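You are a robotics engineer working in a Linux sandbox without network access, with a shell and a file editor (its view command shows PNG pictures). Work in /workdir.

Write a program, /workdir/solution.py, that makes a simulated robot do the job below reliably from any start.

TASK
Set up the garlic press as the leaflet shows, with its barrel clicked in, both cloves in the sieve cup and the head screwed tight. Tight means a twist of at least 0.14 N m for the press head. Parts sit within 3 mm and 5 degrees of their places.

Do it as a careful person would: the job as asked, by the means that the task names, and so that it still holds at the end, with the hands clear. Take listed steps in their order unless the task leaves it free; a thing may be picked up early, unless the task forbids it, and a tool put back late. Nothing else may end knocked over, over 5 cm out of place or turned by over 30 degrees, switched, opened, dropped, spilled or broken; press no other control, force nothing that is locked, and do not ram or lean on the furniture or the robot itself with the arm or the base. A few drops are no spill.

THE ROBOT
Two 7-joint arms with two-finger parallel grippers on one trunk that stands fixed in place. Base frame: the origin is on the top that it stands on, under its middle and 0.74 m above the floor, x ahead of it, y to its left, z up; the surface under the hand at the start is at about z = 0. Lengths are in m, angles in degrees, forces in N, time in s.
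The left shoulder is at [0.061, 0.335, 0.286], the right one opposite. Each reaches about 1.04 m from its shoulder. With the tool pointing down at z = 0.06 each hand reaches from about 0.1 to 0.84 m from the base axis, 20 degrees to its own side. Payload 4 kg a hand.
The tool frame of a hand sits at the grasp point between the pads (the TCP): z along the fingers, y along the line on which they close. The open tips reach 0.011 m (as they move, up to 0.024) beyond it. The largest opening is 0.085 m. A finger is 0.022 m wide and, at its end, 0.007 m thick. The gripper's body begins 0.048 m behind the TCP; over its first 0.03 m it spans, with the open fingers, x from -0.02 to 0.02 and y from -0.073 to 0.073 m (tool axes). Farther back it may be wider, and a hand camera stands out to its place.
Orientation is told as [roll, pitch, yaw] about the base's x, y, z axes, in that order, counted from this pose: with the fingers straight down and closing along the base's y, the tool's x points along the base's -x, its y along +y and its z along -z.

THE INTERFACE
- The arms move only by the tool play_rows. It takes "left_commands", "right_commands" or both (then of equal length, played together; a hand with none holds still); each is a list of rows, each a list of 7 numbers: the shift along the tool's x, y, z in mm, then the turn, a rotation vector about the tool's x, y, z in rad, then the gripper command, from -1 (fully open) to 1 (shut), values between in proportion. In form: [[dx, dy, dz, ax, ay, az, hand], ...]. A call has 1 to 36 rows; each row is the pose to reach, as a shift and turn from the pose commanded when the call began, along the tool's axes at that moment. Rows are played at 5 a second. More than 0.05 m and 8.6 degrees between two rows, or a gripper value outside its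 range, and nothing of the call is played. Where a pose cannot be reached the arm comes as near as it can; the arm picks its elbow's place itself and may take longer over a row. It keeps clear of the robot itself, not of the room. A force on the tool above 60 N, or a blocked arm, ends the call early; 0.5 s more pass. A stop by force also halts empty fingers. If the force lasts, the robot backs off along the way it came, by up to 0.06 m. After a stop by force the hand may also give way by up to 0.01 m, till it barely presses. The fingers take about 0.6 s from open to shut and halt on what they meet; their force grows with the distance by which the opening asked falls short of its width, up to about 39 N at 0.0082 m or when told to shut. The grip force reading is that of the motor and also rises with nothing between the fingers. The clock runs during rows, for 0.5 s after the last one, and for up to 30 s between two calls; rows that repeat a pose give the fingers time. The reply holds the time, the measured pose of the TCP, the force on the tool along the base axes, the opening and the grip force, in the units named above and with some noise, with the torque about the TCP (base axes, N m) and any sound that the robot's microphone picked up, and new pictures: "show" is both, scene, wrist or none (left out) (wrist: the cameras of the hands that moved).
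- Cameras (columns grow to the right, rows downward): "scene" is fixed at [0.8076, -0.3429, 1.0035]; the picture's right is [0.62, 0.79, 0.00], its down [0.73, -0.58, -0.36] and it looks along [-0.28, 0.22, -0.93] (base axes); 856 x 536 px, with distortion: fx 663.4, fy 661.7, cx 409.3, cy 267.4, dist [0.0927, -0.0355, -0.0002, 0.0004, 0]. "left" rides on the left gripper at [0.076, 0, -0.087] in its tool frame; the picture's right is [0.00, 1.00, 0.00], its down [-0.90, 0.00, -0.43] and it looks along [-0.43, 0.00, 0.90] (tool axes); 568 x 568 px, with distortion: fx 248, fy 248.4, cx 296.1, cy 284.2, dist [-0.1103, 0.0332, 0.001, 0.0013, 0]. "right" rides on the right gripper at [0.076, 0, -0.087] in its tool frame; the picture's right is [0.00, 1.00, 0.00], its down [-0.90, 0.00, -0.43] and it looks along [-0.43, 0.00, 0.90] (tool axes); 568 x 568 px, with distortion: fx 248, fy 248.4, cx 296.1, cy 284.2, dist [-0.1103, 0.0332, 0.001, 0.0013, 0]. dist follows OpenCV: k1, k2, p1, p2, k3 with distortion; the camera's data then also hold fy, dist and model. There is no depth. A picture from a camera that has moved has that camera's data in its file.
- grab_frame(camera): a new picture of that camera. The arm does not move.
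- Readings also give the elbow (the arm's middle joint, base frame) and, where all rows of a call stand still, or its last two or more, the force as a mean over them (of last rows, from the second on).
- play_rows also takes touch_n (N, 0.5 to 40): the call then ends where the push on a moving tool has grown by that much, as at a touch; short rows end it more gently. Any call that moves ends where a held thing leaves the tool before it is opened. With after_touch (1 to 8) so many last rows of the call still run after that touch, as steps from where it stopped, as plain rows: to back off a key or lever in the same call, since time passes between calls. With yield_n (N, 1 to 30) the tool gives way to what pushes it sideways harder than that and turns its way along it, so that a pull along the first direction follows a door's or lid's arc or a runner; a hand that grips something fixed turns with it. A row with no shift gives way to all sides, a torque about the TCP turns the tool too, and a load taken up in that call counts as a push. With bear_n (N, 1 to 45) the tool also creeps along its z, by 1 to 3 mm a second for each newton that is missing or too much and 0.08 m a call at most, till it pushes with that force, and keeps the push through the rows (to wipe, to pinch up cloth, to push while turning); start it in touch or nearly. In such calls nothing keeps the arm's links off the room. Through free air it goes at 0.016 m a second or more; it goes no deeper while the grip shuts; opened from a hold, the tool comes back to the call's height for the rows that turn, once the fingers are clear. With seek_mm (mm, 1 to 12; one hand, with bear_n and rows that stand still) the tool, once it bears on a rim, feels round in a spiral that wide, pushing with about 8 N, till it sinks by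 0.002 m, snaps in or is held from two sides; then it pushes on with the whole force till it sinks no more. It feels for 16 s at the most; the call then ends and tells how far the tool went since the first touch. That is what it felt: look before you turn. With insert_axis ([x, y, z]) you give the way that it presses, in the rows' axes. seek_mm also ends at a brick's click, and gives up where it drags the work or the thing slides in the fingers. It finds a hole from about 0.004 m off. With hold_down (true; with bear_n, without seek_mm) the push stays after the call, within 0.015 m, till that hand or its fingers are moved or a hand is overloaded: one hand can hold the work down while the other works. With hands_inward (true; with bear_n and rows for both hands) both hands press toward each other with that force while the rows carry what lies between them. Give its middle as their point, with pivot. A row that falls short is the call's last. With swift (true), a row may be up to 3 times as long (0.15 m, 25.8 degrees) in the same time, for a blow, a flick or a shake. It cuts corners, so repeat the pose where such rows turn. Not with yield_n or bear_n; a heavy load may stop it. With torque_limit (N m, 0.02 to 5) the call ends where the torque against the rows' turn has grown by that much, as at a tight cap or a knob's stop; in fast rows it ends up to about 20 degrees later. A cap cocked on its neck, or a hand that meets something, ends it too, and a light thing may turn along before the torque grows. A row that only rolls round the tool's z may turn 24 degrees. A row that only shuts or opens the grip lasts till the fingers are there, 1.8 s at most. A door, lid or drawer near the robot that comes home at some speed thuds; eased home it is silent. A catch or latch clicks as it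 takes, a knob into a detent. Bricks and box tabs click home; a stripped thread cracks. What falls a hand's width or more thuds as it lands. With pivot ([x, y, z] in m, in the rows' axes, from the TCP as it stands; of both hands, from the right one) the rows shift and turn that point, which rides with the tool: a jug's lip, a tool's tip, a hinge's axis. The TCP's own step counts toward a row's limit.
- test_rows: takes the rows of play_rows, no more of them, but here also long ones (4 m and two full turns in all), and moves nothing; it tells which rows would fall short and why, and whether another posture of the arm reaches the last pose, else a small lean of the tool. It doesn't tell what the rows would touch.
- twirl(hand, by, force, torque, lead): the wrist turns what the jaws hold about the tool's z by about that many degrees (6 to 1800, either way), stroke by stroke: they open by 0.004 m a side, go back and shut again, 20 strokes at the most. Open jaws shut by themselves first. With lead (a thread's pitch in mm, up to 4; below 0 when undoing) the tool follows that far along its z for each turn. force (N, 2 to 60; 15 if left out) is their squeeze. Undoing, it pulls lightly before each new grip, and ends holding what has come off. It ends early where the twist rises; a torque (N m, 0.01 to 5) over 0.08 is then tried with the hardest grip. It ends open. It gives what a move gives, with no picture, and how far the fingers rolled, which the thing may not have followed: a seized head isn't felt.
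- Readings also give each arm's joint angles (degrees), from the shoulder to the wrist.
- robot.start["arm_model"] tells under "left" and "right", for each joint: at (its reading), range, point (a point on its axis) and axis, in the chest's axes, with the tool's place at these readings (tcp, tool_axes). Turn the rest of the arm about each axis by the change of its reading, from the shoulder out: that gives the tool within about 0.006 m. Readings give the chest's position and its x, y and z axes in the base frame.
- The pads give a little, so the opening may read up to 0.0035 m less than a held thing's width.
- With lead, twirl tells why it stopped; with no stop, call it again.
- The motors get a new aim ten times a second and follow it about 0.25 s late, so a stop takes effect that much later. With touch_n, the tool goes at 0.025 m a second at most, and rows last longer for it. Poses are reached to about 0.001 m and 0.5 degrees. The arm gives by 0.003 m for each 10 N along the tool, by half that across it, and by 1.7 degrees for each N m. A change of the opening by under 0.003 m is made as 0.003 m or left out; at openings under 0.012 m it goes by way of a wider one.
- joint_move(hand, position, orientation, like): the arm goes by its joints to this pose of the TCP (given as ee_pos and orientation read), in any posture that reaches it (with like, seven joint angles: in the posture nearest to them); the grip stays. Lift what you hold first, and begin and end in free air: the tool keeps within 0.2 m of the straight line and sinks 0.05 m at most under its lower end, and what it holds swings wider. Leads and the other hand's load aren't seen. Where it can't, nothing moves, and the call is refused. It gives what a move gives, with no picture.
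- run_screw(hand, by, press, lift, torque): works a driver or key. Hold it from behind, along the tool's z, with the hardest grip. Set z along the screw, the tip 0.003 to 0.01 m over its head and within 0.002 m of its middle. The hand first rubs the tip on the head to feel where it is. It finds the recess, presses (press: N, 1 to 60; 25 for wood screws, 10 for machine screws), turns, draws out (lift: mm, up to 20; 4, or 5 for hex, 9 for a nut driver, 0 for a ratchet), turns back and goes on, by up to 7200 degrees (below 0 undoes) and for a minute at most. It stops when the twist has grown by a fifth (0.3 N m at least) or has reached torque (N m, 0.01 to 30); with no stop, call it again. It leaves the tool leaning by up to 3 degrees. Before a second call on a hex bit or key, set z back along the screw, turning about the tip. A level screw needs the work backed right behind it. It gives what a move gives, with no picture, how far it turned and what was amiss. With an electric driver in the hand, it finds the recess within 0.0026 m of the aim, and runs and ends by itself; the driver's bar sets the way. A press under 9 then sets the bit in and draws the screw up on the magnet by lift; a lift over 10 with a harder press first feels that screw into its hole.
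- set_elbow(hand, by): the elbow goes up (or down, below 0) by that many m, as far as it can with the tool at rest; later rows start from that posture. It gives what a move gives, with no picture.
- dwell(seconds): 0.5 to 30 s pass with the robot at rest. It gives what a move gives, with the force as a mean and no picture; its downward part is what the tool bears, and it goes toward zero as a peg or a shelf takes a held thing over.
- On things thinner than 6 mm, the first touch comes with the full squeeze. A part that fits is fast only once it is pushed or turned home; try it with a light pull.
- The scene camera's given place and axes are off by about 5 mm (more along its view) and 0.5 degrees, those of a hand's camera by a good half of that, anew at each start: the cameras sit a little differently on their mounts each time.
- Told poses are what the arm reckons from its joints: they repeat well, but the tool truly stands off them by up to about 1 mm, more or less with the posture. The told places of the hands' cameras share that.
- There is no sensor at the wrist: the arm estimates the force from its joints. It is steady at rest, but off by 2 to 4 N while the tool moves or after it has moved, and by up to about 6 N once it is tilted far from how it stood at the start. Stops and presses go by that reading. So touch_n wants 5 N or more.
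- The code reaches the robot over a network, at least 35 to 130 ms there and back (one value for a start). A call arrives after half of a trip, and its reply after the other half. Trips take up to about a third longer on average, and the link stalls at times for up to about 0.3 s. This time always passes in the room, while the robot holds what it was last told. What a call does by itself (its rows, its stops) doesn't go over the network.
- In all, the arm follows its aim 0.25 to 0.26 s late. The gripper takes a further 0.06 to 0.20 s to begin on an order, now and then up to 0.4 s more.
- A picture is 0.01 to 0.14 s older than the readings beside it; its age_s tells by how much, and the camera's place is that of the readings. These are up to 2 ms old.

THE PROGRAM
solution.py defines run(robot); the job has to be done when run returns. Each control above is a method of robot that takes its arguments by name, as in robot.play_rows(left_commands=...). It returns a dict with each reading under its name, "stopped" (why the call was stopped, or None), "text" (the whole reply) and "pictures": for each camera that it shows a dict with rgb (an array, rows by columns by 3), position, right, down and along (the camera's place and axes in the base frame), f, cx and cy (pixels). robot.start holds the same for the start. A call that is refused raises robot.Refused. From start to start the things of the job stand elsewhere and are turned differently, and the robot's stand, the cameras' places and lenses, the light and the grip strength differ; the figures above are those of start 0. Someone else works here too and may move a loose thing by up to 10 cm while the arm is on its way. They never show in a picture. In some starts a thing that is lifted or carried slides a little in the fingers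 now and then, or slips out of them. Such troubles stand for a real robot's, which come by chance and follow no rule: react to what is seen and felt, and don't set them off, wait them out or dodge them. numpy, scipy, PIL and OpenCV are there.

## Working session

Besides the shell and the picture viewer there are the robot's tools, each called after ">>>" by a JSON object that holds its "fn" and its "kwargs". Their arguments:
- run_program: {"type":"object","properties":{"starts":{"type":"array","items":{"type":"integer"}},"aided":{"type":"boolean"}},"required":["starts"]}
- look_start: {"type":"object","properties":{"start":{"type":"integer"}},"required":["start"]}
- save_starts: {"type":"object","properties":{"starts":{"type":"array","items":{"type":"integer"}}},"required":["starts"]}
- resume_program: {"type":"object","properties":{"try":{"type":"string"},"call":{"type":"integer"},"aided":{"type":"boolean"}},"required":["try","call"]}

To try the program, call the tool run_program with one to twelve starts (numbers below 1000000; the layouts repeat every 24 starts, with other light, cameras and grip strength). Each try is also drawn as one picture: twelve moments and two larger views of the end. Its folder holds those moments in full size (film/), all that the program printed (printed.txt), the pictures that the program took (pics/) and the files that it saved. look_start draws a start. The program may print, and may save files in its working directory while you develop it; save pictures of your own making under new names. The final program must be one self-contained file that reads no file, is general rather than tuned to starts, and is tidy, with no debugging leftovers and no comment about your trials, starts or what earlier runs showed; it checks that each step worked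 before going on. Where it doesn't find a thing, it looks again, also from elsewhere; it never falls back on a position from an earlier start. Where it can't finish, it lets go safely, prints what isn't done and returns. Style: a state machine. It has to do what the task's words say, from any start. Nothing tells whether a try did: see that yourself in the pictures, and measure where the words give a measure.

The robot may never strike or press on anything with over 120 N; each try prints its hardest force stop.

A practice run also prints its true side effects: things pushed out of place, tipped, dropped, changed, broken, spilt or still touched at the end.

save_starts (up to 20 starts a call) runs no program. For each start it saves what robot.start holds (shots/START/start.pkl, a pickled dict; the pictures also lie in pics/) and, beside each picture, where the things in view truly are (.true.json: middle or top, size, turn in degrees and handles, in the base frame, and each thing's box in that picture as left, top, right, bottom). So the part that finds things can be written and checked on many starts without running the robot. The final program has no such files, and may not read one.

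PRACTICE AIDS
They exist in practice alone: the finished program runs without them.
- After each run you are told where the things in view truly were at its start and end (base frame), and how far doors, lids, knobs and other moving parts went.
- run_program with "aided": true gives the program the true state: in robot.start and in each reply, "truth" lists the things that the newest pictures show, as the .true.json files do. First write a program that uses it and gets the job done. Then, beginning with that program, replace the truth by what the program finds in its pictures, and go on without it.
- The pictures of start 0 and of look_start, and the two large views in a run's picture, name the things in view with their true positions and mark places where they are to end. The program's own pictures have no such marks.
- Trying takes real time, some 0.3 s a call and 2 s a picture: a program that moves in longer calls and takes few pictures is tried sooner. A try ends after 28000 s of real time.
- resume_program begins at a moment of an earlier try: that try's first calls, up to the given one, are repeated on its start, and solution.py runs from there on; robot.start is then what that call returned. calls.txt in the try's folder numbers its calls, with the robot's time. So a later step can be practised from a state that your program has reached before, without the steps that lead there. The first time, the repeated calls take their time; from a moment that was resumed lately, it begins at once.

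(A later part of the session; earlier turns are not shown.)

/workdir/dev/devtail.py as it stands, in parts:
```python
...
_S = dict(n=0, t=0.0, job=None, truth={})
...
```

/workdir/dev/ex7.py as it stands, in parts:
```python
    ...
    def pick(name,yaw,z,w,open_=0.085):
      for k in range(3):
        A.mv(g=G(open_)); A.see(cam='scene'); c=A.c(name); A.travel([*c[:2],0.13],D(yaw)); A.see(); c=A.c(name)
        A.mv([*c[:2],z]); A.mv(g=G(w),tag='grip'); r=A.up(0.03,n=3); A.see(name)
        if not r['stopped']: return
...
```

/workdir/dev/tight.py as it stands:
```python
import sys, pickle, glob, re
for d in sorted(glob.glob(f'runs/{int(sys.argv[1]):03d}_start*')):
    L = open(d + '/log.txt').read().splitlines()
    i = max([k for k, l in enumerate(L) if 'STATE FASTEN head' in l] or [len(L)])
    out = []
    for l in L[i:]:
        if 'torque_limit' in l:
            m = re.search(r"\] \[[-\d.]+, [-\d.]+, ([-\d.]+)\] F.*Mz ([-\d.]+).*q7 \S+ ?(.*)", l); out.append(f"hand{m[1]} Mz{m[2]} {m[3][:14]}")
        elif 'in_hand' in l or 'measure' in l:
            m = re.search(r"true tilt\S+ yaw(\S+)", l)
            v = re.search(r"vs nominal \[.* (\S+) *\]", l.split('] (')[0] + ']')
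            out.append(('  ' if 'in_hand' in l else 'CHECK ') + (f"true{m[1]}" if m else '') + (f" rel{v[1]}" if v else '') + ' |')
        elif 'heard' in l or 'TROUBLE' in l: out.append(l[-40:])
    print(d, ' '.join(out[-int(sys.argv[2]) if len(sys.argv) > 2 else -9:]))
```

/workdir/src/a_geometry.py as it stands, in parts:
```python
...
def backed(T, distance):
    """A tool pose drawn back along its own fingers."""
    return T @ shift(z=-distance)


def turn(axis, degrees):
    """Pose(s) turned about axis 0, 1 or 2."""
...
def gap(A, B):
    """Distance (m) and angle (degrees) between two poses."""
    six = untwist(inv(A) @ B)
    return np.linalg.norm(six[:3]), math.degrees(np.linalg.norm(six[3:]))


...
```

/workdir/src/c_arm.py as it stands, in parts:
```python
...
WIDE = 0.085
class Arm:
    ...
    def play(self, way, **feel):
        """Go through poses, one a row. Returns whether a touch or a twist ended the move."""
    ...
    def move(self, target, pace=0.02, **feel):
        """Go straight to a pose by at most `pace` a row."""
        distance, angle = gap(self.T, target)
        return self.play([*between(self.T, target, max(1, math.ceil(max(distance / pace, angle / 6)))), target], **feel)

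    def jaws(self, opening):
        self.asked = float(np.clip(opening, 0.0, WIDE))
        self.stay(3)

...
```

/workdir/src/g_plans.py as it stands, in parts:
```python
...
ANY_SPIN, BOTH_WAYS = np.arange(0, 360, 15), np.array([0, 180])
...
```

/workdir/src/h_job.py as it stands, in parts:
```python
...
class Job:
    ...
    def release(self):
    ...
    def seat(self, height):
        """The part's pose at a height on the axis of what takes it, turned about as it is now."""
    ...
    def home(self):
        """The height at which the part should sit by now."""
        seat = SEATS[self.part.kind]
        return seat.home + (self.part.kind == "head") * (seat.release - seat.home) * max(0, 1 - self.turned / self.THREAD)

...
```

```bash
cd /workdir && cat src/f_eyes.py src/g_plans.py
```

```text
class Eyes:
    """Takes pictures and keeps the room's record of the things up to date."""

    AREA = np.array([(-0.1, -0.62), (1.08, 0.6)])
    IN_HAND = np.array([0.002, 0, 0.003, 0, 0.04, 0])
    TWISTED = np.array([0.001, 0.001, 0.001, 0, 0, 0.2])
    ASKEW = np.array([0.01, 0.01, 0.005, 0.2, 0.2, 0.3])
    MOUNT_PLAY = np.array([0.004, 0.004, 0.004, 0.01, 0.01, 0.01])

    def __init__(self, robot, room):
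        self.robot, self.room = robot, room

    def look(self, arm=None):
        """A new view from an arm's camera, or from the scene camera."""
        camera = arm.side if arm else "scene"
        picture = self.robot.grab_frame(camera=camera)["pictures"][camera]
        view = View(picture, arm.T @ arm.mount if arm else camera_pose(picture), self.room.screens(arm))
        view.error = (0.004 if arm.calibrated else 0.03) if arm else 0.02
        return view

    def in_front(self, thing):
        """What may hide a thing."""
        return [(t.shape, t.T, min(t.doubt, 0.003)) for t in self.room.known((thing,))
                if not t.lost and t.kind not in ("leaflet", "saucer") and not (t.seated and thing.kind == "stand")]

    def note(self, view, thing, T):
        """Take over a pose, unless the record holds a better one that agrees with it."""
        way = view.T[:3, 3] - T[:3, 3]
        doubt = view.error * np.linalg.norm(way) / max(unit(way)[2], 0.3)
        if thing.lost or doubt < 1.5 * thing.doubt or gap(thing.T, T)[0] > 2 * doubt + 0.002:
            self.room.put(thing, T, doubt)

    def follow(self, view, thing):
        """Look for a thing where the record has it. True: it is there. False: it is gone.
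        None: this view can't tell."""
        scale, screens = view.scale(thing.middle()), self.in_front(thing)
        if scale * thing.shape.radius < 8 or thing.shape.radius < 0.05 and not view.shows(thing.middle()[None])[0]:
            return None
        reach = np.clip(scale * (thing.doubt + 0.003) + view.error * view.focal[0], 4, 20)
        found = fit([view], self.room.parts(thing), thing.T, screens=screens, reach=reach)[0]
        if found.match < 0.43 or likeness(view, thing.shape, found.T, screens=screens)[0] < 0.15:
            return False if found.seen > 0.7 else None
        if found.seen < 0.4:    # too little to measure by, but it may bear the record out
            return True if found.merit > 0.8 and gap(found.T, thing.T)[0] < 0.004 else None
        self.note(view, thing, found.T)
        return True

    def search(self, view, wanted):
        """Look all over a view for lost things. The best fits claim their places first."""
        leaflet = self.room.things["leaflet"]
        if leaflet in wanted:
            found = find_leaflet(view, self.AREA)
            if found.merit > 0.33 and found.match > 0.4 and found.seen > 0.4:
                self.note(view, leaflet, found.T)
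                view.screen(leaflet.shape, found.T, 0.01)
        for tints in (("green", "pale"), ("steel", "brass"), ("garlic",)):
            finds = [(*find, thing) for thing in wanted if thing.shape.tint in tints for find in self.finds(view, thing)]
            for _, T, thing in sorted(finds, key=lambda find: -find[0]):
                ghost = view.error > 0.01 and any(np.linalg.norm(T[:3, 3] - place) < 0.03 for place in thing.ghosts)
                if thing.lost and not ghost and self.room.has_room(thing, T):
                    self.note(view, thing, T)

    def finds(self, view, thing):
        """The poses at which a view may show a thing, each after its merit. One that has fallen
        may rest in any way, also askew on something."""
        screens, askew = self.in_front(thing), thing.upset and view.error < 0.01
        rests = [(R, period) for R, period in RESTS[thing.kind] if thing.upset or abs(lean(R) - thing.rest) < 35]
        starts = [T for height, area in self.room.supports(thing, self.AREA) for place in seeds(view, thing.shape, area, height)
                  if self.room.rests_at(thing, place, height) for T in guesses(view, thing.shape, rests, place, height, screens)]
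        if askew and thing.T is not None:
            starts += [raised(thing.T, rise) for rise in (0, 0.007, 0.014, 0.028)]
        for T in starts:
            for spread, prior in [(ON_TABLE, 1.0)] + [(self.ASKEW, 0.6)] * askew:
                reach = max(3, view.scale(T[:3, 3]) * thing.shape.radius / 7)
                found = fit([view], [(thing.shape, FLAT)], T, spread, screens=screens, reach=reach)[0]
                if found.match > 0.46 and found.seen > 0.45:
                    alike = likeness(view, thing.shape, found.T, screens=screens)[0]
                    prior *= 1.0 if thing.upset or abs(lean(T) - thing.rest) < 8 else 0.5
                    if alike > 0.2:
                        yield prior * found.match ** 2 * (alike * found.merit) ** 0.5, found.T

    def update(self, view, wanted=None):
        """Check all things against a view; look anew for those that have gone and for the wanted one.
        Returns the things that the view shows."""
        loose = self.room.loose()
        seen = {t: self.follow(view, t) for t in loose if not t.lost and t is not wanted and t.kind != "leaflet"}
        missing = [t for t in loose if seen.get(t) is False or t is wanted]
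        for thing in missing:
            thing.lost = True
        self.search(view, missing)
        return [t for t in loose if seen.get(t) or t in missing and not t.lost]

    def in_hand(self, view, arm, twisted=False):
        """Whether the held thing is seen between the pads. Notes if it has slid down and tipped
        there or, while it is being `twisted`, has stayed behind them."""
        thing = arm.load
        if thing.kind == "clove":
            return True
        if twisted:
            starts, spread = arm.T @ turn(2, np.arange(0, -50, -8)) @ arm.hold, self.TWISTED
        else:
            starts, spread = [raised(thing.T, -drop) for drop in (0, 0.004, 0.009)], self.IN_HAND
            starts += [*(arm.T @ turn(1, [-10, 10]) @ arm.hold)]
        parts, screens = [(thing.shape, FLAT)], self.in_front(thing)
        found = max((fit([view], parts, T, spread, arm.T, screens, 6)[0] for T in starts), key=lambda f: f.merit)
        unmoved = fit([view], parts, thing.T, np.zeros(6), arm.T, screens, 0)[0]
        seen = max(found.match, unmoved.match) > 0.38
        if seen and (twisted or unmoved.merit < 0.7 * found.merit):
            arm.hold, thing.T = inv(arm.T) @ found.T, found.T
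        return seen

    def calibrate(self, arm, views):
        """Work out how the camera sits on its mount, from views of the stand."""
        stand = self.room.things["stand"]
        found, correction = fit(views, self.room.parts(stand), stand.T, reach=14, play=self.MOUNT_PLAY)
        if found.match < 0.5:
            raise Trouble("the views of the stand don't agree")
        arm.mount, arm.calibrated = arm.mount @ correction, True
        self.room.put(stand, found.T, 0.001)
        for view in views:
            view.T, view.error = view.T @ correction, 0.004
            self.update(view)

    def garlic(self, view):
        """The share of the sieve cup's mouth through which garlic is seen."""
        mouth = np.c_[np.vstack([ring(r / 1000, 4 * r) for r in range(1, 18, 2)]), np.full(324, 0.044)]
        return sample(view.tints["olive"], view.project(apply(self.room.things["sieve cup"].T, mouth))).mean()

    def is_in_place(self, view, part):
        """Whether a seated part is seen where the record has it."""
        found = fit([view], [(part.shape, FLAT)], part.T, screens=self.in_front(part), reach=5)[0]
        distance, angle = gap(found.T, part.T)
        return found.match > 0.45 and distance < 0.003 and (angle < 5 or part.kind != "yoke")


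# ----------------------------------------------------------------------------
# Grips, and plans to take a part to its seat
# ----------------------------------------------------------------------------

# For each part, the height of its origin over the table: where it first meets the press,
# where the fingers let it go, and where it ends.
Seat = namedtuple("Seat", "entry release home spins")
ANY_SPIN, BOTH_WAYS = np.arange(0, 360, 15), np.array([0, 180])
SEATS = {"catch cup": Seat(0.021, 0.015, 0.015, ANY_SPIN), "yoke": Seat(0.093, 0.075, 0.075, BOTH_WAYS),
         "barrel": Seat(0.080, 0.058, 0.058, ANY_SPIN), "sieve cup": Seat(0.116, 0.088, 0.061, ANY_SPIN),
         "clove": Seat(0.123, 0.122, 0.070, ANY_SPIN), "head": Seat(0.116, 0.109, 0.105, BOTH_WAYS)}

# `at` is the tool's pose in the part's frame, good under each of the `spins` about the part's z.
Grip = namedtuple("Grip", "at width opening spins seats cost")


def make_grip(kind, tip, tilt, width, spins, seats, cost=0.0, spare=16, turned=FLAT):
    """A grip with the middle of the fingertips at `tip` (mm), leaning about the closing line."""
    at = backed(shift(*np.array(tip) / 1000) @ turned @ turn(1, tilt) @ TOOL_DOWN, finger_reach(width / 1000))
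    opening = min(width + spare, 85)
    points = np.vstack([hand_points(round(width + 3))] + [hand_points(round(opening)) - back * UP for back in (0, 0.015)])
    clear = distances(SHAPES[kind], FLAT, apply(turn(2, spins) @ at, points)).min(1) > 0.0002
    return Grip(at, width / 1000, opening / 1000, np.array(spins)[clear], seats, cost + 0.5 * bool(tilt) + (tilt / 90) ** 2)


def round_grips(kind, width, level, tilts, seats_up_to=-1, cost=0.0):
    """Grips across a round part; the pads reach down (from below: up) to the level."""
    for tilt in tilts:
        sine = math.sin(math.radians(tilt))
        tip = (-8 * sine, 0, level + 11 * abs(sine) * (1 if abs(tilt) <= 90 else -1))
        yield make_grip(kind, tip, tilt, width, ANY_SPIN, abs(tilt) <= seats_up_to, cost)


@lru_cache(None)
def grips(kind):
    above, below = np.arange(-90, 91, 15), np.r_[105:181:15, -165:-104:15]
    if kind == "catch cup":
        found = [*round_grips(kind, 53, 13, above, 30), *round_grips(kind, 53, 28, below)]
    elif kind == "sieve cup":
        found = [*round_grips(kind, 40, 30, above, 45), *round_grips(kind, 40, 20, below)]
    elif kind == "barrel":
        found = [*round_grips(kind, 46.6, 27.5, above, 0), *round_grips(kind, 58, 35, below)]
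    elif kind == "head":
        found = [make_grip(kind, (0, 0, 4.8), 0, 54, BOTH_WAYS, True),
                 *round_grips(kind, 25.2, 16.5, (45, 60, 75, 90, -60, -75, -90)),
                 *round_grips(kind, 54, 17, below, cost=0.5), *round_grips(kind, 54, -3, (75, 90, -75, -90), cost=0.5)]
    elif kind == "yoke":
        found = []
        for tilt in range(-60, 61, 15):
            sine, cosine = math.sin(math.radians(tilt)), math.cos(math.radians(tilt))
            along, level = -11 * np.sign(tilt) * cosine, -3.5 + 11 * abs(sine)
            found.append(make_grip(kind, (along, 0, level), tilt, 72, BOTH_WAYS, abs(tilt) <= 30))
            for end in (1, -1):
                found.append(make_grip(kind, (54 * end + along, 0, level), tilt, 32, BOTH_WAYS, abs(tilt) <= 15, 1.5))
    else:
        found = [make_grip(kind, (-3, 0, level + 6 * abs(math.sin(math.radians(tilt)))), tilt, 14.5, BOTH_WAYS, True,
                           cost + (abs(about) + abs(roll)) / 20, 9, turn(2, about) @ turn(0, roll))
                 for level, cost in ((-5, 0.0), (-3, 1.0), (-1, 2.5)) for tilt in (0, 15, -15, 30, -30)
                 for about, roll in ((0, 0), (20, 0), (-20, 0), (0, 20), (0, -20), (0, 35), (0, -35))]
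    return [grip for grip in found if len(grip.spins)]


@lru_cache(None)
def hooks():
    """Ways to put the shut fingers into the yoke's hexagon."""
    angles = np.radians(np.arange(-45, 46, 15))
    return [make_grip("yoke", (-11 * np.sign(a) * math.cos(a), 0, -3 + 11 * abs(math.sin(a))), math.degrees(a), 0, ANY_SPIN,
                      False, spare=0) for a in angles]


def jaw_points(grip):
    """Points on the gripper both open and closed on the part."""
    closed = tool_points(grip.width)
    return np.vstack([tool_points(grip.opening), closed[closed[:, 2] > 0.005]])


def over_table(shape, grip, side):
    """Whether the hand keeps off the table when the part rests on it with its axis at that lean."""
    tool = shape.resting(turn(1, side), (0, 0)) @ grip.at
    return lean(tool) > 95 and apply(tool, jaw_points(grip))[:, 2].min() > 0.0005


def upright_leans(kind):
    """The leans at which a part may be let go and then stands upright."""
    return (0, -15, 15, -30, 30) if kind == "head" else (0,)


def seating_grips(kind):
    return [grip for grip in grips(kind) if grip.seats]


@lru_cache(None)
def standing_grips(kind):
    """The grips with which a part can be stood on the table."""
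    return [grip for grip in grips(kind) if any(over_table(SHAPES[kind], grip, side) for side in upright_leans(kind))]


def settled(shape, T):
    """How a part ends up that is let go on the table at a pose: from a small lean it tips upright."""
    R = pose(T[:3, :3])
    if lean(R) < 45:
        R = twist(np.r_[0, 0, 0, math.radians(lean(R)) * unit(np.cross(R[:3, 2], UP))]) @ R
    return shape.resting(R, apply(T, shape.middle[None])[0])


# `hold` is the part's pose in the tool frame; `target` is where the part is to be put.
Pick = namedtuple("Pick", "cost arm grip hold hover")
Place = namedtuple("Place", "cost target hover seats")


class Planner:
    """Chooses an arm and a grip, and where to put a part down if it needs another grip."""

    APPROACH = 0.09
    LIFT = 0.035

    def __init__(self, room):
        self.room = room
        self.failed = []        # tool poses at which something went wrong

    def shunned(self, tools):
        """What it costs to set out again for poses like those at which something went wrong."""
        return sum(2 * np.exp(-np.sum(((tools - T) * [1.5, 1.5, 1.5, 15]) ** 2, (-2, -1))) for T in self.failed)

    def picks(self, arm, part, allowed):
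        """For each grip the best way for an arm to take the part with it, the best first."""
        room, tools, costs, used, served = self.room, [], [], [], set()
        for grip in allowed:
            poses = part.T @ turn(2, grip.spins) @ grip.at
            poses = poses[(lean(poses) > 95) & (np.abs(poses[:, 2, 1]) < 0.72)]
            gaps = room.tool_gaps(poses, jaw_points(grip), (part,)) if len(poses) else np.zeros(0)
            for T, clearance in zip(poses[gaps > 0.0005], gaps[gaps > 0.0005]):
                tools.append(T)
                used.append(grip)
                costs.append(grip.cost + ((180 - lean(T)) / 60) ** 2 + 6 * T[2, 1] ** 2 + max(0, 1 - clearance / 0.008)
                             + self.shunned(backed(T, self.APPROACH)))
        for cost, number, q in room.postures(arm, np.array(tools), arm.q, np.array(costs), (part,)) if tools else ():
            T, grip = tools[number], used[number]
            if id(grip) in served:
                continue
            way = arm.chain.follow(q, backed(T, self.APPROACH))
            if (room.is_clear(arm, way, tool_points(grip.opening), 0.0, (part,))
                    and room.is_clear(arm, arm.chain.follow(q, raised(T, self.LIFT)), tool_points(grip.width), 0.0, (part,))):
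                served.add(id(grip))
                yield Pick(cost, arm, grip, inv(T) @ part.T, way[-1])

    def places(self, part, pick, targets, costs, rise, seats):
        """Those of the targets that the arm can lower the held part to from `rise` above, the best first."""
        room, arm, grip, tools = self.room, pick.arm, pick.grip, targets @ inv(pick.hold)
        gaps = room.tool_gaps(tools, jaw_points(grip), (part,))
        good = np.flatnonzero(gaps > 0.0003)
        costs = costs + np.maximum(0, 1 - gaps / 0.008) + 0.5 * (tools[:, 2, 0] < -0.3) + self.shunned(raised(tools, rise))
        for cost, number, q in room.postures(arm, tools[good], pick.hover, costs[good], (part,)) if len(good) else ():
            T = tools[good[number]]
            way = arm.chain.follow(q, raised(T, rise))
            if (room.is_clear(arm, way, tool_points(grip.width), 0.0, (part,))
                    and room.is_clear(arm, arm.chain.follow(q, backed(T, 0.06)), tool_points(grip.opening), 0.0, (part,))
                    and (not seats or part.kind not in ("barrel", "head") or self.can_spin(arm, part, q))):
                yield Place(cost, targets[good[number]], way[-1], seats)

    def can_spin(self, arm, part, q):
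        """Whether the wrist is free to turn as far as this part needs."""
        T, points, wound = arm.chain.forward(q[None])[0][0], tool_points(WIDE), arm.chain.wound(q)
        turns = (150 - wound, -110 - wound) if part.kind == "head" else (math.copysign(70, -wound),)
        return all(self.room.is_clear(arm, arm.chain.follow(q, *(T @ turn(2, np.linspace(0, by, 5)))),
                                      points[points[:, 2] < 0], 0.0, (part,)) for by in turns)

    def at_seat(self, part, pick):
        seat = SEATS[part.kind]
        targets = self.room.things["stand"].T @ shift(z=seat.release) @ turn(2, seat.spins)
        rise = max(seat.entry, 0.09) + 0.025 - seat.release
        return next(self.places(part, pick, targets, np.zeros(len(targets)), rise, True), None)

    def on_table(self, part, pick, attitudes, then=None):
        """A free spot to put the part down at in one of the attitudes, given with their costs,
        and where it can be taken again with one of the grips `then`."""
        spots = self.room.free_spots(part)
        for R, extra in attitudes if spots else ():
            poses = np.array([part.shape.resting(turn(2, yaw) @ R, spot) for spot, _ in spots for yaw in ANY_SPIN])
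            costs = np.repeat([cost + extra for _, cost in spots], len(ANY_SPIN))
            for place in islice(self.places(part, pick, poses, costs, self.LIFT, False), 0, 40, 4):
                if then is None or self.can_take(part, settled(part.shape, place.target), then):
                    return place
        return None

    def can_take(self, part, T, allowed, to_seat=False):
        """Whether an arm could take the part with one of these grips if it were at T."""
        now, part.T = part.T, T
        possible = any(not to_seat or self.at_seat(part, pick)
                       for arm in self.room.arms for pick in islice(self.picks(arm, part, allowed), 2))
        part.T = now
        return possible

    def leaning(self, part, pick, sides):
        """The attitudes, with their costs, in which the held part leans that far about the closing line."""
        closing = turn(2, 90 - heading(inv(pick.hold)[:3, 1]))
        return [(turn(1, side) @ closing, abs(side) / 10) for side in sides if over_table(part.shape, pick.grip, side)]

    def upright(self, part, pick):
        return self.on_table(part, pick, self.leaning(part, pick, upright_leans(part.kind)), seating_grips(part.kind))

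    def lying(self, part, pick):
        side = lean(RESTS[part.kind][1][0])
        attitudes = [(pose(part.T[:3, :3]), 0.0)] if 45 < lean(part.T) < 135 else self.leaning(part, pick, (side, -side))
        return self.on_table(part, pick, attitudes, standing_grips(part.kind))

    def dragged(self, part, pick):
        """A place to which the hooked part can be drawn over the table, and from which it can be taken."""
        room, arm, tool = self.room, pick.arm, part.T @ inv(pick.hold)
        inward, rim = heading((0.4, 0) - part.T[:2, 3]), part.shape.skin(0.009)
        for distance in (0.1, 0.16, 0.22):
            for aside in (0, -20, 20, -40, 40, -60, 60):
                step = distance * turn(2, inward + aside)[:3, 0]
                swept = apply(part.T, rim) + np.linspace(0, 1, 12)[:, None, None] * step
                gaps = np.min([distances(shape, T, swept).min(1) - doubt for shape, T, doubt in room.obstacles((part,))], 0)
                end = shift(*step) @ tool
                if (gaps.min() > min(gaps[0] - 0.002, 0.02)
                        and room.is_clear(arm, arm.chain.follow(pick.hover, tool, end, backed(end, 0.06)), tool_points(0), 0.0, (part,))
                        and self.can_take(part, shift(*step * (1 - 0.025 / distance)) @ part.T, seating_grips(part.kind), True)):
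                    return Place(10 * distance, shift(*step) @ part.T, None, False)
        return None

    def outlook(self, arm, point, distance, slant=0, unlike=()):
        """A posture in which the arm's camera sees a point from about that far and at about that
        slant from above, with the hand turned unlike in the given poses; and its cost."""
        room, points = self.room, tool_points(arm.opening)
        turns = np.array([turn(2, yaw) @ turn(1, pitch) @ TOOL_DOWN
                          for yaw in ANY_SPIN for pitch in (-10, 5, -25, 20, -40, 35, 50, 65)])
        sight = turn(1, -12)[:3, 2]
        tools = np.vstack([shift(*point) @ turns @ shift(*(-far * sight - arm.mount[:3, 3]))
                           for far in (distance, distance + 0.06)])
        eyes = (tools @ arm.mount)[:, :3, 3]
        costs = ((np.degrees(np.arccos(unit(eyes - point)[:, 2])) - slant) / 25) ** 2 + np.repeat([0, 1], len(turns))
        costs += self.shunned(tools)
        for T in unlike:
            costs += 6 * np.maximum(0, tools[:, :3, 1] @ T[:3, 1])
        screens = [(shape, T, 0.03) for shape, T, _ in room.screens()[:-2]]
        good = np.flatnonzero(room.tool_gaps(tools, points) > 0.025)
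        for cost, number, q in room.postures(arm, tools[good], arm.q, costs[good]):
            if not hidden(point[None], eyes[good[number]], screens)[0]:
                return cost, q
        return np.inf, None

    def plan(self, part, extra):
        """The pick and the place: at the seat if that can be done, else drawn nearer or upright on a handy
        spot, else lying there; a seated part is only taken hold of. `extra` is each arm's added cost."""
        if part.seated:
            picks = [pick for arm in self.room.arms for pick in self.picks(arm, part, seating_grips(part.kind))]
            return min(picks, key=lambda pick: pick.cost + extra[pick.arm], default=None), None
        steps = [(self.at_seat, seating_grips(part.kind)), (self.upright, standing_grips(part.kind))]
        if part.kind == "yoke" and part.T[2, 3] < 0.007:
            steps.insert(1, (self.dragged, hooks()))
        if lean(part.T) > 45:
            steps.append((self.lying, grips(part.kind)))
        for place_for, allowed in steps:
            best = (np.inf, None, None)
            for arm in sorted(self.room.arms, key=extra.get):
                for pick in islice(self.picks(arm, part, allowed), 8):
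                    if pick.cost + extra[arm] + 0.5 > best[0]:
                        break
                    place = place_for(part, pick)
                    if place and pick.cost + place.cost + extra[arm] < best[0]:
                        best = pick.cost + place.cost + extra[arm], pick, place
            if best[1]:
                return best[1:]
        return None, None
```

```bash
cd /workdir && cat src/c_arm.py | sed -n 95,199p && cat dev/build.py | head -40 && cat > dev/x20.py <<'E'
def experiment(job):
    arm, robot = job.arm, job.robot
    job.release()
    arm.jaws(WIDE)
    head = job.part
    head.T = job.seat(job.home())
    target = min(head.T @ turn(2, BOTH_WAYS) @ job.pick.grip.at, key=lambda T: gap(arm.T, T)[1])
    arm.move(backed(target, 0.018))
    arm.move(target, touch_n=9)
    arm.jaws(0.0)
    out = []
    for step in [0] * 3 + [-0.005] * 14 + [0.005] * 24 + [-0.005] * 8:
        r = robot.play_rows(**{arm.side + '_commands': [[0, 0, 0, 0, 0, step, 1]] * 8})
        out.append(f"{step:+.3f} yaw {r[arm.side + '_orientation'][2]} Mz {r[arm.side + '_moment'][2]}")
        if len(out) % 4 == 0:
            robot.grab_frame(camera=arm.side)
            out[-1] += ' true ' + str([(t['name'][-6:], t['yaw']) for t in _S['truth'] if t['name'] in ('press head', 'brass barrel')])
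    open('twist.txt', 'w').write('\n'.join(out))
    arm.jaws(0.07)
    arm.move(backed(arm.T, 0.06))
E
python dev/build.py resume 31_20 $(grep "STATE RELEASE head" runs/031_start20/log.txt | tail -1 | awk -F'[][ ]+' '{print $2}') release dev/x20.py; grep "STATE RELEASE head" runs/031_start20/log.txt | tail -1
```

```text
        elbow = along * out + np.sqrt(self.UPPER ** 2 - along ** 2) * aside
        upper, fore = elbow / self.UPPER, (wrist - elbow) / self.FORE
        hinge = unit(np.cross(upper, fore))
        bend = np.degrees(np.arccos(np.sum(upper * fore, -1, keepdims=True)))
        first = euler_zyz(np.stack([np.cross(hinge, upper), hinge, upper], -1))
        last = euler_zyz(np.stack([np.cross(hinge, fore), hinge, fore], -2) @ targets[which, None, :3, :3] * [-1, -1, 1])
        s = self.sense
        q = np.array([np.concatenate([a, bend, b], -1) for a in (first, first * [1, -1, 1] + [180, 0, 180])
                      for b in (last, last * [1, -1, 1] + [180, 0, 180])])
        q = wrap(q * [s, 1, -s, 1, -s, 1, -s]).reshape(-1, 7)
        which = np.tile(np.repeat(which, len(self.SWIVELS)), 4)
        allowed = np.all((q > self.low + 3) & (q < self.high - 3), 1)
        return which[allowed], q[allowed]

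    def strain(self, q):
        """How awkward postures are: twisted, near a joint's end or near a singularity."""
        room = np.minimum(q - self.low, self.high - q)
        return (np.sum((q * [1 / 150, 0, 1 / 70, 0, 1 / 110, 0, 1 / 300]) ** 2, 1)
                + np.sum(np.maximum(0, 1 - room / [25, 15, 25, 18, 25, 15, 30]) ** 2, 1) * 3
                + np.maximum(0, 1 - np.abs(q[:, 5]) / 20) ** 2)

    def balls(self, T, joints):
        """Centres of the balls that cover the arm and its hand; their radii are BALLS."""
        shoulder = np.broadcast_to(self.shoulder, joints[:, 0].shape)
        corners = [shoulder * [1, 1, 0.2], shoulder, joints[:, 3], joints[:, 5], T[:, :3, 3] - 0.175 * T[:, :3, 2]]
        links = [a + (b - a) * (i + 1) / count for a, b, count in zip(corners, corners[1:], (4, 8, 6, 3))
                 for i in range(count)]
        return np.concatenate([np.stack(links, 1), apply(T, HAND_BALLS[:, :3])], 1)


HAND_BALLS = np.array([(0, 0, -0.125, 0.05), (0, 0.03, -0.065, 0.05), (0, -0.03, -0.065, 0.05), (0, 0.03, -0.01, 0.035),
                       (0, -0.03, -0.01, 0.035), (0.055, 0.02, -0.15, 0.036), (0.055, -0.02, -0.15, 0.036),
                       (0.08, 0, -0.097, 0.03)])
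BALLS = np.r_[[0.055] * 3, 0.065, [0.052] * 7, 0.06, [0.048] * 5, 0.052, [0.043] * 3, HAND_BALLS[:, 3]]
LINKS = len(BALLS) - len(HAND_BALLS)
WIDE = 0.085


class Arm:
    """One arm with its gripper and camera, and what it last reported."""

    def __init__(self, robot, side, ear):
        self.robot, self.side, self.ear = robot, side, ear
        self.chain = Chain(robot.start, side)
        self.read(robot.start)
        self.asked = WIDE
        self.mount = inv(self.T) @ camera_pose(robot.start["pictures"][side])
        self.calibrated = False
        self.load, self.hold = None, None
        self.goal = self.T      # where it last set out for

    def read(self, reply):
        side = self.side + "_"
        turned = Rotation.from_euler("xyz", reply[side + "orientation"], degrees=True).as_matrix()
        self.T = pose(turned @ TOOL_DOWN[:3, :3], reply[side + "ee_pos"])
        self.q = np.array(reply[side + "joint angles"], float)
        self.opening, self.squeeze = reply[side + "gripper_width"], reply[side + "gripper_force"]

    def call(self, control, **arguments):
        """Use a control that moves the arm. Returns whether a touch or a twist ended it."""
        try:
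            reply = getattr(self.robot, control)(**arguments)
        except self.robot.Refused as refusal:
            raise Trouble(f"a move of the {self.side} arm was refused: {refusal}") from None
        self.read(reply)
        self.ear(reply["text"])
        stop = reply["stopped"] or ""
        if self.load:
            self.load.T = self.T @ self.hold
            if "left the tool" in stop:
                raise Dropped(f"the {self.load.name} slipped out of the fingers")
        expected = "asked" in stop or "left the tool" in stop or "seek_mm" in arguments
        if "out of reach" in reply["text"] or stop and not expected:
            raise Trouble(f"the {self.side} arm stopped short: {stop or 'out of reach'}", 3 if stop else 1)
        return bool(stop)

    def play(self, way, **feel):
        """Go through poses, one a row. Returns whether a touch or a twist ended the move."""
        for first in range(0, len(way), 36):
            begin = way[first - 1] if first else self.T
            rows = [[*map(float, untwist(inv(begin) @ T) * [1000, 1000, 1000, 1, 1, 1]), 1 - 2 * self.asked / WIDE]
                    for T in way[first:first + 36]]
            if self.call("play_rows", **{self.side + "_commands": rows}, **feel):
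                return True
        return False

    def stay(self, rows, **feel):
        self.play([self.T] * rows, **feel)

    def move(self, target, pace=0.02, **feel):
        """Go straight to a pose by at most `pace` a row."""
        distance, angle = gap(self.T, target)
        return self.play([*between(self.T, target, max(1, math.ceil(max(distance / pace, angle / 6)))), target], **feel)

    def jaws(self, opening):
        self.asked = float(np.clip(opening, 0.0, WIDE))
        self.stay(3)

    def swing(self, q):
        """Go by the joints to a posture."""
        target = self.chain.forward(q[None])[0][0]
        angles = Rotation.from_matrix((target @ TOOL_DOWN)[:3, :3]).as_euler("xyz", degrees=True)
        self.call("joint_move", hand=self.side, position=target[:3, 3].tolist(), orientation=angles.tolist(), like=q.tolist())
        if gap(self.T, target)[0] > 0.01:
            raise Trouble(f"the {self.side} arm did not arrive")
# build.py [final] | [resume RUN CALL [STATE] [experiment.py]]
import glob,sys,pickle
a=sys.argv[1:]
s=''.join(open(f).read() for f in sorted(glob.glob('/workdir/src/*.py')))
if a[:1]!=['final']:
    s+=open('/workdir/dev/devtail.py').read()
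if a[:1]==['resume']:
    r=a[1].split('_'); d=glob.glob(f'/workdir/runs/{int(r[0]):03d}_start{r[1] if len(r)>1 else "*"}')[0]; n=int(a[2])
    want=[x for x in a[3:] if not x.endswith('.py')]
    start=pickle.load(open(d+'/calls.pkl','rb'))[0][2]
    try: snap=[x for x in pickle.load(open(d+'/snaps.pkl','rb')) if x[0]==n and (not want or x[1]==want[0])][0]
    except FileNotFoundError:
        L=pickle.load(open(d+'/looks.pkl','rb'))[n]
        for x in L['arms']: x['asked']=x['opening']
        snap=(n,'next',pickle.dumps(dict(job={},planner={},arms=L['arms'],things=L['things'])))
    s+=f"\n_RESUME = _pickle.loads({pickle.dumps(dict(start=start,n=n,state=snap[1],blob=snap[2]))!r})\n"
    for x in a[3:]:
        if x.endswith('.py'): s+=open(x).read()
    print('resume',d.split('/')[-1],n,snap[1])
open('/workdir/solution.py','w').write(s); compile(s,'s','exec'); print(len(s.splitlines()),'lines')
resume 031_start20 263 release
2122 lines
[263  455.6] STATE RELEASE head
```

>>> {"fn": "resume_program", "kwargs": {"try": "031_start20", "call": 263, "aided": true}}

```text
start 20: the program ran to its end; ended at 575 s after 69 calls; force stops 0; side effects: none; picture: runs/032_start20/film.png
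truly, at the start (base frame, m): press stand middle [0.581, -0.199, 0.044], turned -85.0 degrees; steel catch cup middle [0.259, -0.044, 0.016], turned 0.0 degrees; press yoke middle [0.768, -0.155, 0.005], turned 98.0 degrees; steel sieve cup middle [0.808, -0.302, 0.022], turned 9.0 degrees; plump garlic clove middle [0.345, -0.21, 0.011], turned -38.0 degrees; plump garlic clove middle [0.377, -0.23, 0.011], turned -22.0 degrees; brass barrel middle [0.532, 0.039, 0.029], turned 72.0 degrees; press head middle [0.858, -0.012, 0.027], turned 161.0 degrees; leaflet middle [0.58, 0.198, 0.133], turned -1.0 degrees; white saucer middle [0.362, -0.221, 0.008], turned -31.0 degrees
truly, at the end (base frame, m): press stand middle [0.581, -0.199, 0.044], turned -85.0 degrees; steel catch cup middle [0.581, -0.199, 0.031], turned -24.0 degrees; press yoke middle [0.581, -0.199, 0.075], turned 95.0 degrees; steel sieve cup middle [0.581, -0.2, 0.083], turned 30.0 degrees; plump garlic clove middle [0.585, -0.202, 0.071], turned -61.0 degrees; plump garlic clove middle [0.573, -0.195, 0.071], turned 128.0 degrees; brass barrel middle [0.581, -0.199, 0.087], turned 94.0 degrees; press head middle [0.581, -0.199, 0.14], turned 94.0 degrees; white saucer middle [0.362, -0.221, 0.008], turned -31.0 degrees; leaflet middle [0.58, 0.198, 0.133], turned -1.0 degrees
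calls 332 robot 575s cpu 0s wall 239s
```

```bash
cd /workdir && cat runs/032_start20/twist.txt | sed "s/'//g" | paste - - - - | sed 's/yaw //g; s/Mz //g'
```

```text
+0.000 94.6 0.04	+0.000 94.6 0.03	+0.000 94.6 0.05	-0.005 95.0 -0.08 true [(barrel, 94.0), (s head, 94.0)]
-0.005 95.0 -0.07	-0.005 95.4 -0.1	-0.005 95.7 -0.08	-0.005 96.1 -0.09 true [(barrel, 95.0), (s head, 96.0)]
-0.005 96.2 -0.08	-0.005 96.6 -0.05	-0.005 97.0 -0.04	-0.005 97.0 -0.03 true [(barrel, 96.0), (s head, 96.0)]
-0.005 97.4 -0.04	-0.005 97.8 -0.03	-0.005 98.2 -0.05	-0.005 98.2 -0.03 true [(barrel, 97.0), (s head, 98.0)]
-0.005 98.6 -0.04	+0.005 98.6 -0.05	+0.005 98.2 0.12	+0.005 98.2 0.11 true [(barrel, 97.0), (s head, 98.0)]
+0.005 97.8 0.06	+0.005 97.4 0.08	+0.005 97.3 0.07	+0.005 97.0 0.05 true [(barrel, 96.0), (s head, 96.0)]
+0.005 96.5 0.09	+0.005 96.1 0.08	+0.005 96.1 0.08	+0.005 95.7 0.08 true [(barrel, 94.0), (s head, 95.0)]
+0.005 95.3 0.09	+0.005 95.3 0.08	+0.005 94.9 0.09	+0.005 94.5 0.07 true [(barrel, 93.0), (s head, 94.0)]
+0.005 94.3 0.13	+0.005 94.2 0.16	+0.005 94.2 0.28	+0.005 94.1 0.52 true [(barrel, 93.0), (s head, 93.0)]
+0.005 94.0 0.52	+0.005 93.6 0.71	+0.005 93.6 0.68	+0.005 93.2 0.69 true [(barrel, 93.0), (s head, 93.0)]
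+0.005 93.2 0.69	-0.005 93.2 0.69	-0.005 93.2 0.66	-0.005 93.3 0.35 true [(barrel, 93.0), (s head, 93.0)]
-0.005 93.3 0.35	-0.005 93.3 0.1	-0.005 93.3 0.08	-0.005 93.7 -0.11 true [(barrel, 93.0), (s head, 94.0)]
-0.005 94.1 -0.01			
```

```bash
cd /workdir && sed -i 's/for step in .*:/for step in [0] * 1 + [-0.02] * 3 + [-0.006] * 32:/' dev/x20.py && python dev/build.py resume 31_20 263 release dev/x20.py
```

```text
resume 031_start20 263 release
2122 lines
```

>>> {"fn": "resume_program", "kwargs": {"try": "031_start20", "call": 263, "aided": true}}

```text
start 20: the program ran to its end; ended at 547 s after 53 calls; force stops 0; side effects: none; picture: runs/033_start20/film.png
truly, at the start (base frame, m): press stand middle [0.581, -0.199, 0.044], turned -85.0 degrees; steel catch cup middle [0.259, -0.044, 0.016], turned 0.0 degrees; press yoke middle [0.768, -0.155, 0.005], turned 98.0 degrees; steel sieve cup middle [0.808, -0.302, 0.022], turned 9.0 degrees; plump garlic clove middle [0.345, -0.21, 0.011], turned -38.0 degrees; plump garlic clove middle [0.377, -0.23, 0.011], turned -22.0 degrees; brass barrel middle [0.532, 0.039, 0.029], turned 72.0 degrees; press head middle [0.858, -0.012, 0.027], turned 161.0 degrees; leaflet middle [0.58, 0.198, 0.133], turned -1.0 degrees; white saucer middle [0.362, -0.221, 0.008], turned -31.0 degrees
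truly, at the end (base frame, m): press stand middle [0.581, -0.199, 0.044], turned -85.0 degrees; steel catch cup middle [0.581, -0.199, 0.031], turned -24.0 degrees; press yoke middle [0.581, -0.199, 0.075], turned 96.0 degrees; brass barrel middle [0.581, -0.199, 0.087], turned 97.0 degrees; press head middle [0.581, -0.199, 0.14], turned 108.0 degrees; white saucer middle [0.362, -0.221, 0.008], turned -31.0 degrees; leaflet middle [0.58, 0.198, 0.133], turned -1.0 degrees
calls 316 robot 547s cpu 0s wall 168s
```

```bash
cd /workdir && cat runs/033_start20/twist.txt | sed "s/'//g" | paste - - - - | sed 's/yaw //g; s/Mz //g'
```

```text
+0.000 94.7 0.1	-0.020 95.5 -0.03	-0.020 96.6 0.05	-0.020 98.0 -0.04 true [(barrel, 96.0), (s head, 97.0)]
-0.006 98.0 -0.03	-0.006 98.4 -0.01	-0.006 98.8 -0.03	-0.006 99.2 -0.02 true [(barrel, 97.0), (s head, 98.0)]
-0.006 99.6 -0.02	-0.006 99.7 -0.19	-0.006 99.7 -0.18	-0.006 100.3 -0.33 true [(barrel, 97.0), (s head, 99.0)]
-0.006 100.3 -0.32	-0.006 100.9 -0.26	-0.006 101.5 -0.27	-0.006 101.5 -0.26 true [(barrel, 97.0), (s head, 101.0)]
-0.006 102.1 -0.11	-0.006 102.1 -0.1	-0.006 102.6 -0.13	-0.006 102.7 -0.14 true [(barrel, 97.0), (s head, 102.0)]
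-0.006 103.3 -0.23	-0.006 103.9 -0.22	-0.006 103.9 -0.2	-0.006 104.4 -0.28 true [(barrel, 97.0), (s head, 104.0)]
-0.006 104.5 -0.29	-0.006 105.1 -0.21	-0.006 105.1 -0.2	-0.006 105.7 -0.25 true [(barrel, 97.0), (s head, 105.0)]
-0.006 106.3 -0.23	-0.006 106.3 -0.23	-0.006 106.9 -0.24	-0.006 106.9 -0.23 true [(barrel, 97.0), (s head, 106.0)]
-0.006 107.6 -0.05	-0.006 107.6 -0.05	-0.006 108.3 -0.09	-0.006 108.3 -0.11 true [(barrel, 97.0), (s head, 107.0)]
```

```bash
cd /workdir
python dev/build.py
```

```text
2100 lines
```

>>> {"fn": "run_program", "kwargs": {"starts": [5,12,17,19], "aided": true}}

```text
start 5: the program ran to its end; ended at 656 s after 335 calls; force stops 1, the hardest at 65 N; side effects: none; picture: runs/034_start5/film.png
truly, at the start (base frame, m): press stand middle [0.222, 0.026, 0.044], turned 177.0 degrees; steel catch cup middle [0.152, 0.143, 0.016], turned 122.0 degrees; press yoke middle [0.249, -0.129, 0.005], turned -77.0 degrees; steel sieve cup middle [0.292, -0.324, 0.022], turned 117.0 degrees; plump garlic clove middle [0.191, 0.289, 0.011], turned -82.0 degrees; plump garlic clove middle [0.201, 0.252, 0.011], turned -66.0 degrees; brass barrel middle [0.133, -0.093, 0.029], turned 110.0 degrees; press head middle [0.223, -0.43, 0.027], turned -99.0 degrees; leaflet middle [0.494, -0.088, 0.133], turned -98.0 degrees; white saucer middle [0.196, 0.269, 0.008], turned -75.0 degrees
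truly, at the end (base frame, m): press stand middle [0.291, 0.03, 0.044], turned 178.0 degrees; steel catch cup middle [0.291, 0.03, 0.031], turned 92.0 degrees; press yoke middle [0.291, 0.03, 0.075], turned -3.0 degrees; brass barrel middle [0.291, 0.03, 0.087], turned 115.0 degrees; press head middle [0.291, 0.03, 0.14], turned 176.0 degrees
15:inspect: the views of the stand don't agree
62:carry: the yoke slipped out of the fingers
81:fit: the yoke isn't seen in the fingers
157:fasten: the left arm stopped short: stopped in row 5 (left hand): the force on the tool passed its limit at 65 N (the readings are from after the stop); the commanded pose is now the measured one
263:carry: a move of the left arm was refused: it found no way there; nothing moved
The garlic press is set up.
calls 334 robot 656s cpu 109s wall 704s

start 12: the program ran to its end; ended at 546 s after 309 calls; force stops 0; side effects: none; picture: runs/034_start12/film.png
truly, at the start (base frame, m): press stand middle [0.295, 0.1, 0.044], turned 94.0 degrees; steel catch cup middle [0.235, -0.056, 0.016], turned -139.0 degrees; press yoke middle [0.363, -0.116, 0.005], turned -73.0 degrees; steel sieve cup middle [0.062, -0.091, 0.022], turned -148.0 degrees; plump garlic clove middle [0.273, 0.304, 0.011], turned -72.0 degrees; plump garlic clove middle [0.289, 0.269, 0.011], turned -56.0 degrees; brass barrel middle [0.228, -0.309, 0.029], turned -50.0 degrees; press head middle [0.012, -0.199, 0.027], turned -173.0 degrees; leaflet middle [0.573, 0.028, 0.133], turned -78.0 degrees; white saucer middle [0.281, 0.285, 0.008], turned -64.0 degrees
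truly, at the end (base frame, m): press stand middle [0.295, 0.1, 0.044], turned 94.0 degrees; steel catch cup middle [0.296, 0.099, 0.031], turned -135.0 degrees; press yoke middle [0.295, 0.1, 0.075], turned -86.0 degrees; brass barrel middle [0.295, 0.1, 0.087], turned -88.0 degrees; press head middle [0.295, 0.1, 0.14], turned 93.0 degrees
143:grasp: there is no clove between the fingers
154:approach: the second clove isn't seen before the hand
The garlic press is set up.
calls 309 robot 546s cpu 114s wall 613s

start 17: the program ran to its end; ended at 447 s after 253 calls; force stops 0; side effects: none; picture: runs/034_start17/film.png
truly, at the start (base frame, m): press stand middle [0.521, -0.037, 0.044], turned 6.0 degrees; steel catch cup middle [0.394, -0.17, 0.016], turned 122.0 degrees; press yoke middle [0.76, -0.328, 0.005], turned 179.0 degrees; steel sieve cup middle [0.833, -0.014, 0.022], turned 94.0 degrees; plump garlic clove middle [0.322, -0.057, 0.011], turned -4.0 degrees; plump garlic clove middle [0.36, -0.055, 0.011], turned 12.0 degrees; brass barrel middle [0.568, -0.231, 0.029], turned 123.0 degrees; press head middle [0.697, -0.13, 0.027], turned 70.0 degrees; leaflet middle [0.442, 0.173, 0.133], turned -2.0 degrees; white saucer middle [0.343, -0.057, 0.008], turned 3.0 degrees
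truly, at the end (base frame, m): press stand middle [0.521, -0.037, 0.044], turned 6.0 degrees; steel catch cup middle [0.521, -0.037, 0.031], turned 143.0 degrees; press yoke middle [0.521, -0.037, 0.075], turned -174.0 degrees; steel sieve cup middle [0.521, -0.037, 0.083], turned 123.0 degrees; plump garlic clove middle [0.528, -0.044, 0.07], turned -17.0 degrees; plump garlic clove middle [0.513, -0.036, 0.07], turned 159.0 degrees; brass barrel middle [0.521, -0.037, 0.087], turned -176.0 degrees; press head middle [0.521, -0.037, 0.14], turned -177.0 degrees
The garlic press is set up.
calls 253 robot 448s cpu 86s wall 545s

start 19: the program ran to its end; ended at 483 s after 269 calls; force stops 0; side effects: none; picture: runs/034_start19/film.png
truly, at the start (base frame, m): press stand middle [0.621, -0.218, 0.044], turned -165.0 degrees; steel catch cup middle [0.228, 0.011, 0.016], turned -71.0 degrees; press yoke middle [0.929, -0.102, 0.005], turned 162.0 degrees; steel sieve cup middle [0.683, -0.031, 0.022], turned 35.0 degrees; plump garlic clove middle [0.363, -0.203, 0.011], turned -22.0 degrees; plump garlic clove middle [0.399, -0.214, 0.011], turned -6.0 degrees; brass barrel middle [0.401, -0.079, 0.029], turned -131.0 degrees; press head middle [0.777, -0.128, 0.027], turned -30.0 degrees; white saucer middle [0.382, -0.209, 0.008], turned -15.0 degrees; leaflet middle [0.625, 0.206, 0.133], turned -10.0 degrees
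truly, at the end (base frame, m): press stand middle [0.621, -0.218, 0.044], turned -165.0 degrees; steel catch cup middle [0.621, -0.218, 0.031], turned -86.0 degrees; press yoke middle [0.621, -0.218, 0.075], turned -166.0 degrees; steel sieve cup middle [0.621, -0.218, 0.083], turned 22.0 degrees; plump garlic clove middle [0.614, -0.218, 0.07], turned 164.0 degrees; plump garlic clove middle [0.63, -0.222, 0.072], turned 158.0 degrees; brass barrel middle [0.621, -0.218, 0.087], turned -108.0 degrees; press head middle [0.621, -0.218, 0.14], turned -168.0 degrees
The garlic press is set up.
calls 269 robot 483s cpu 89s wall 568s
```

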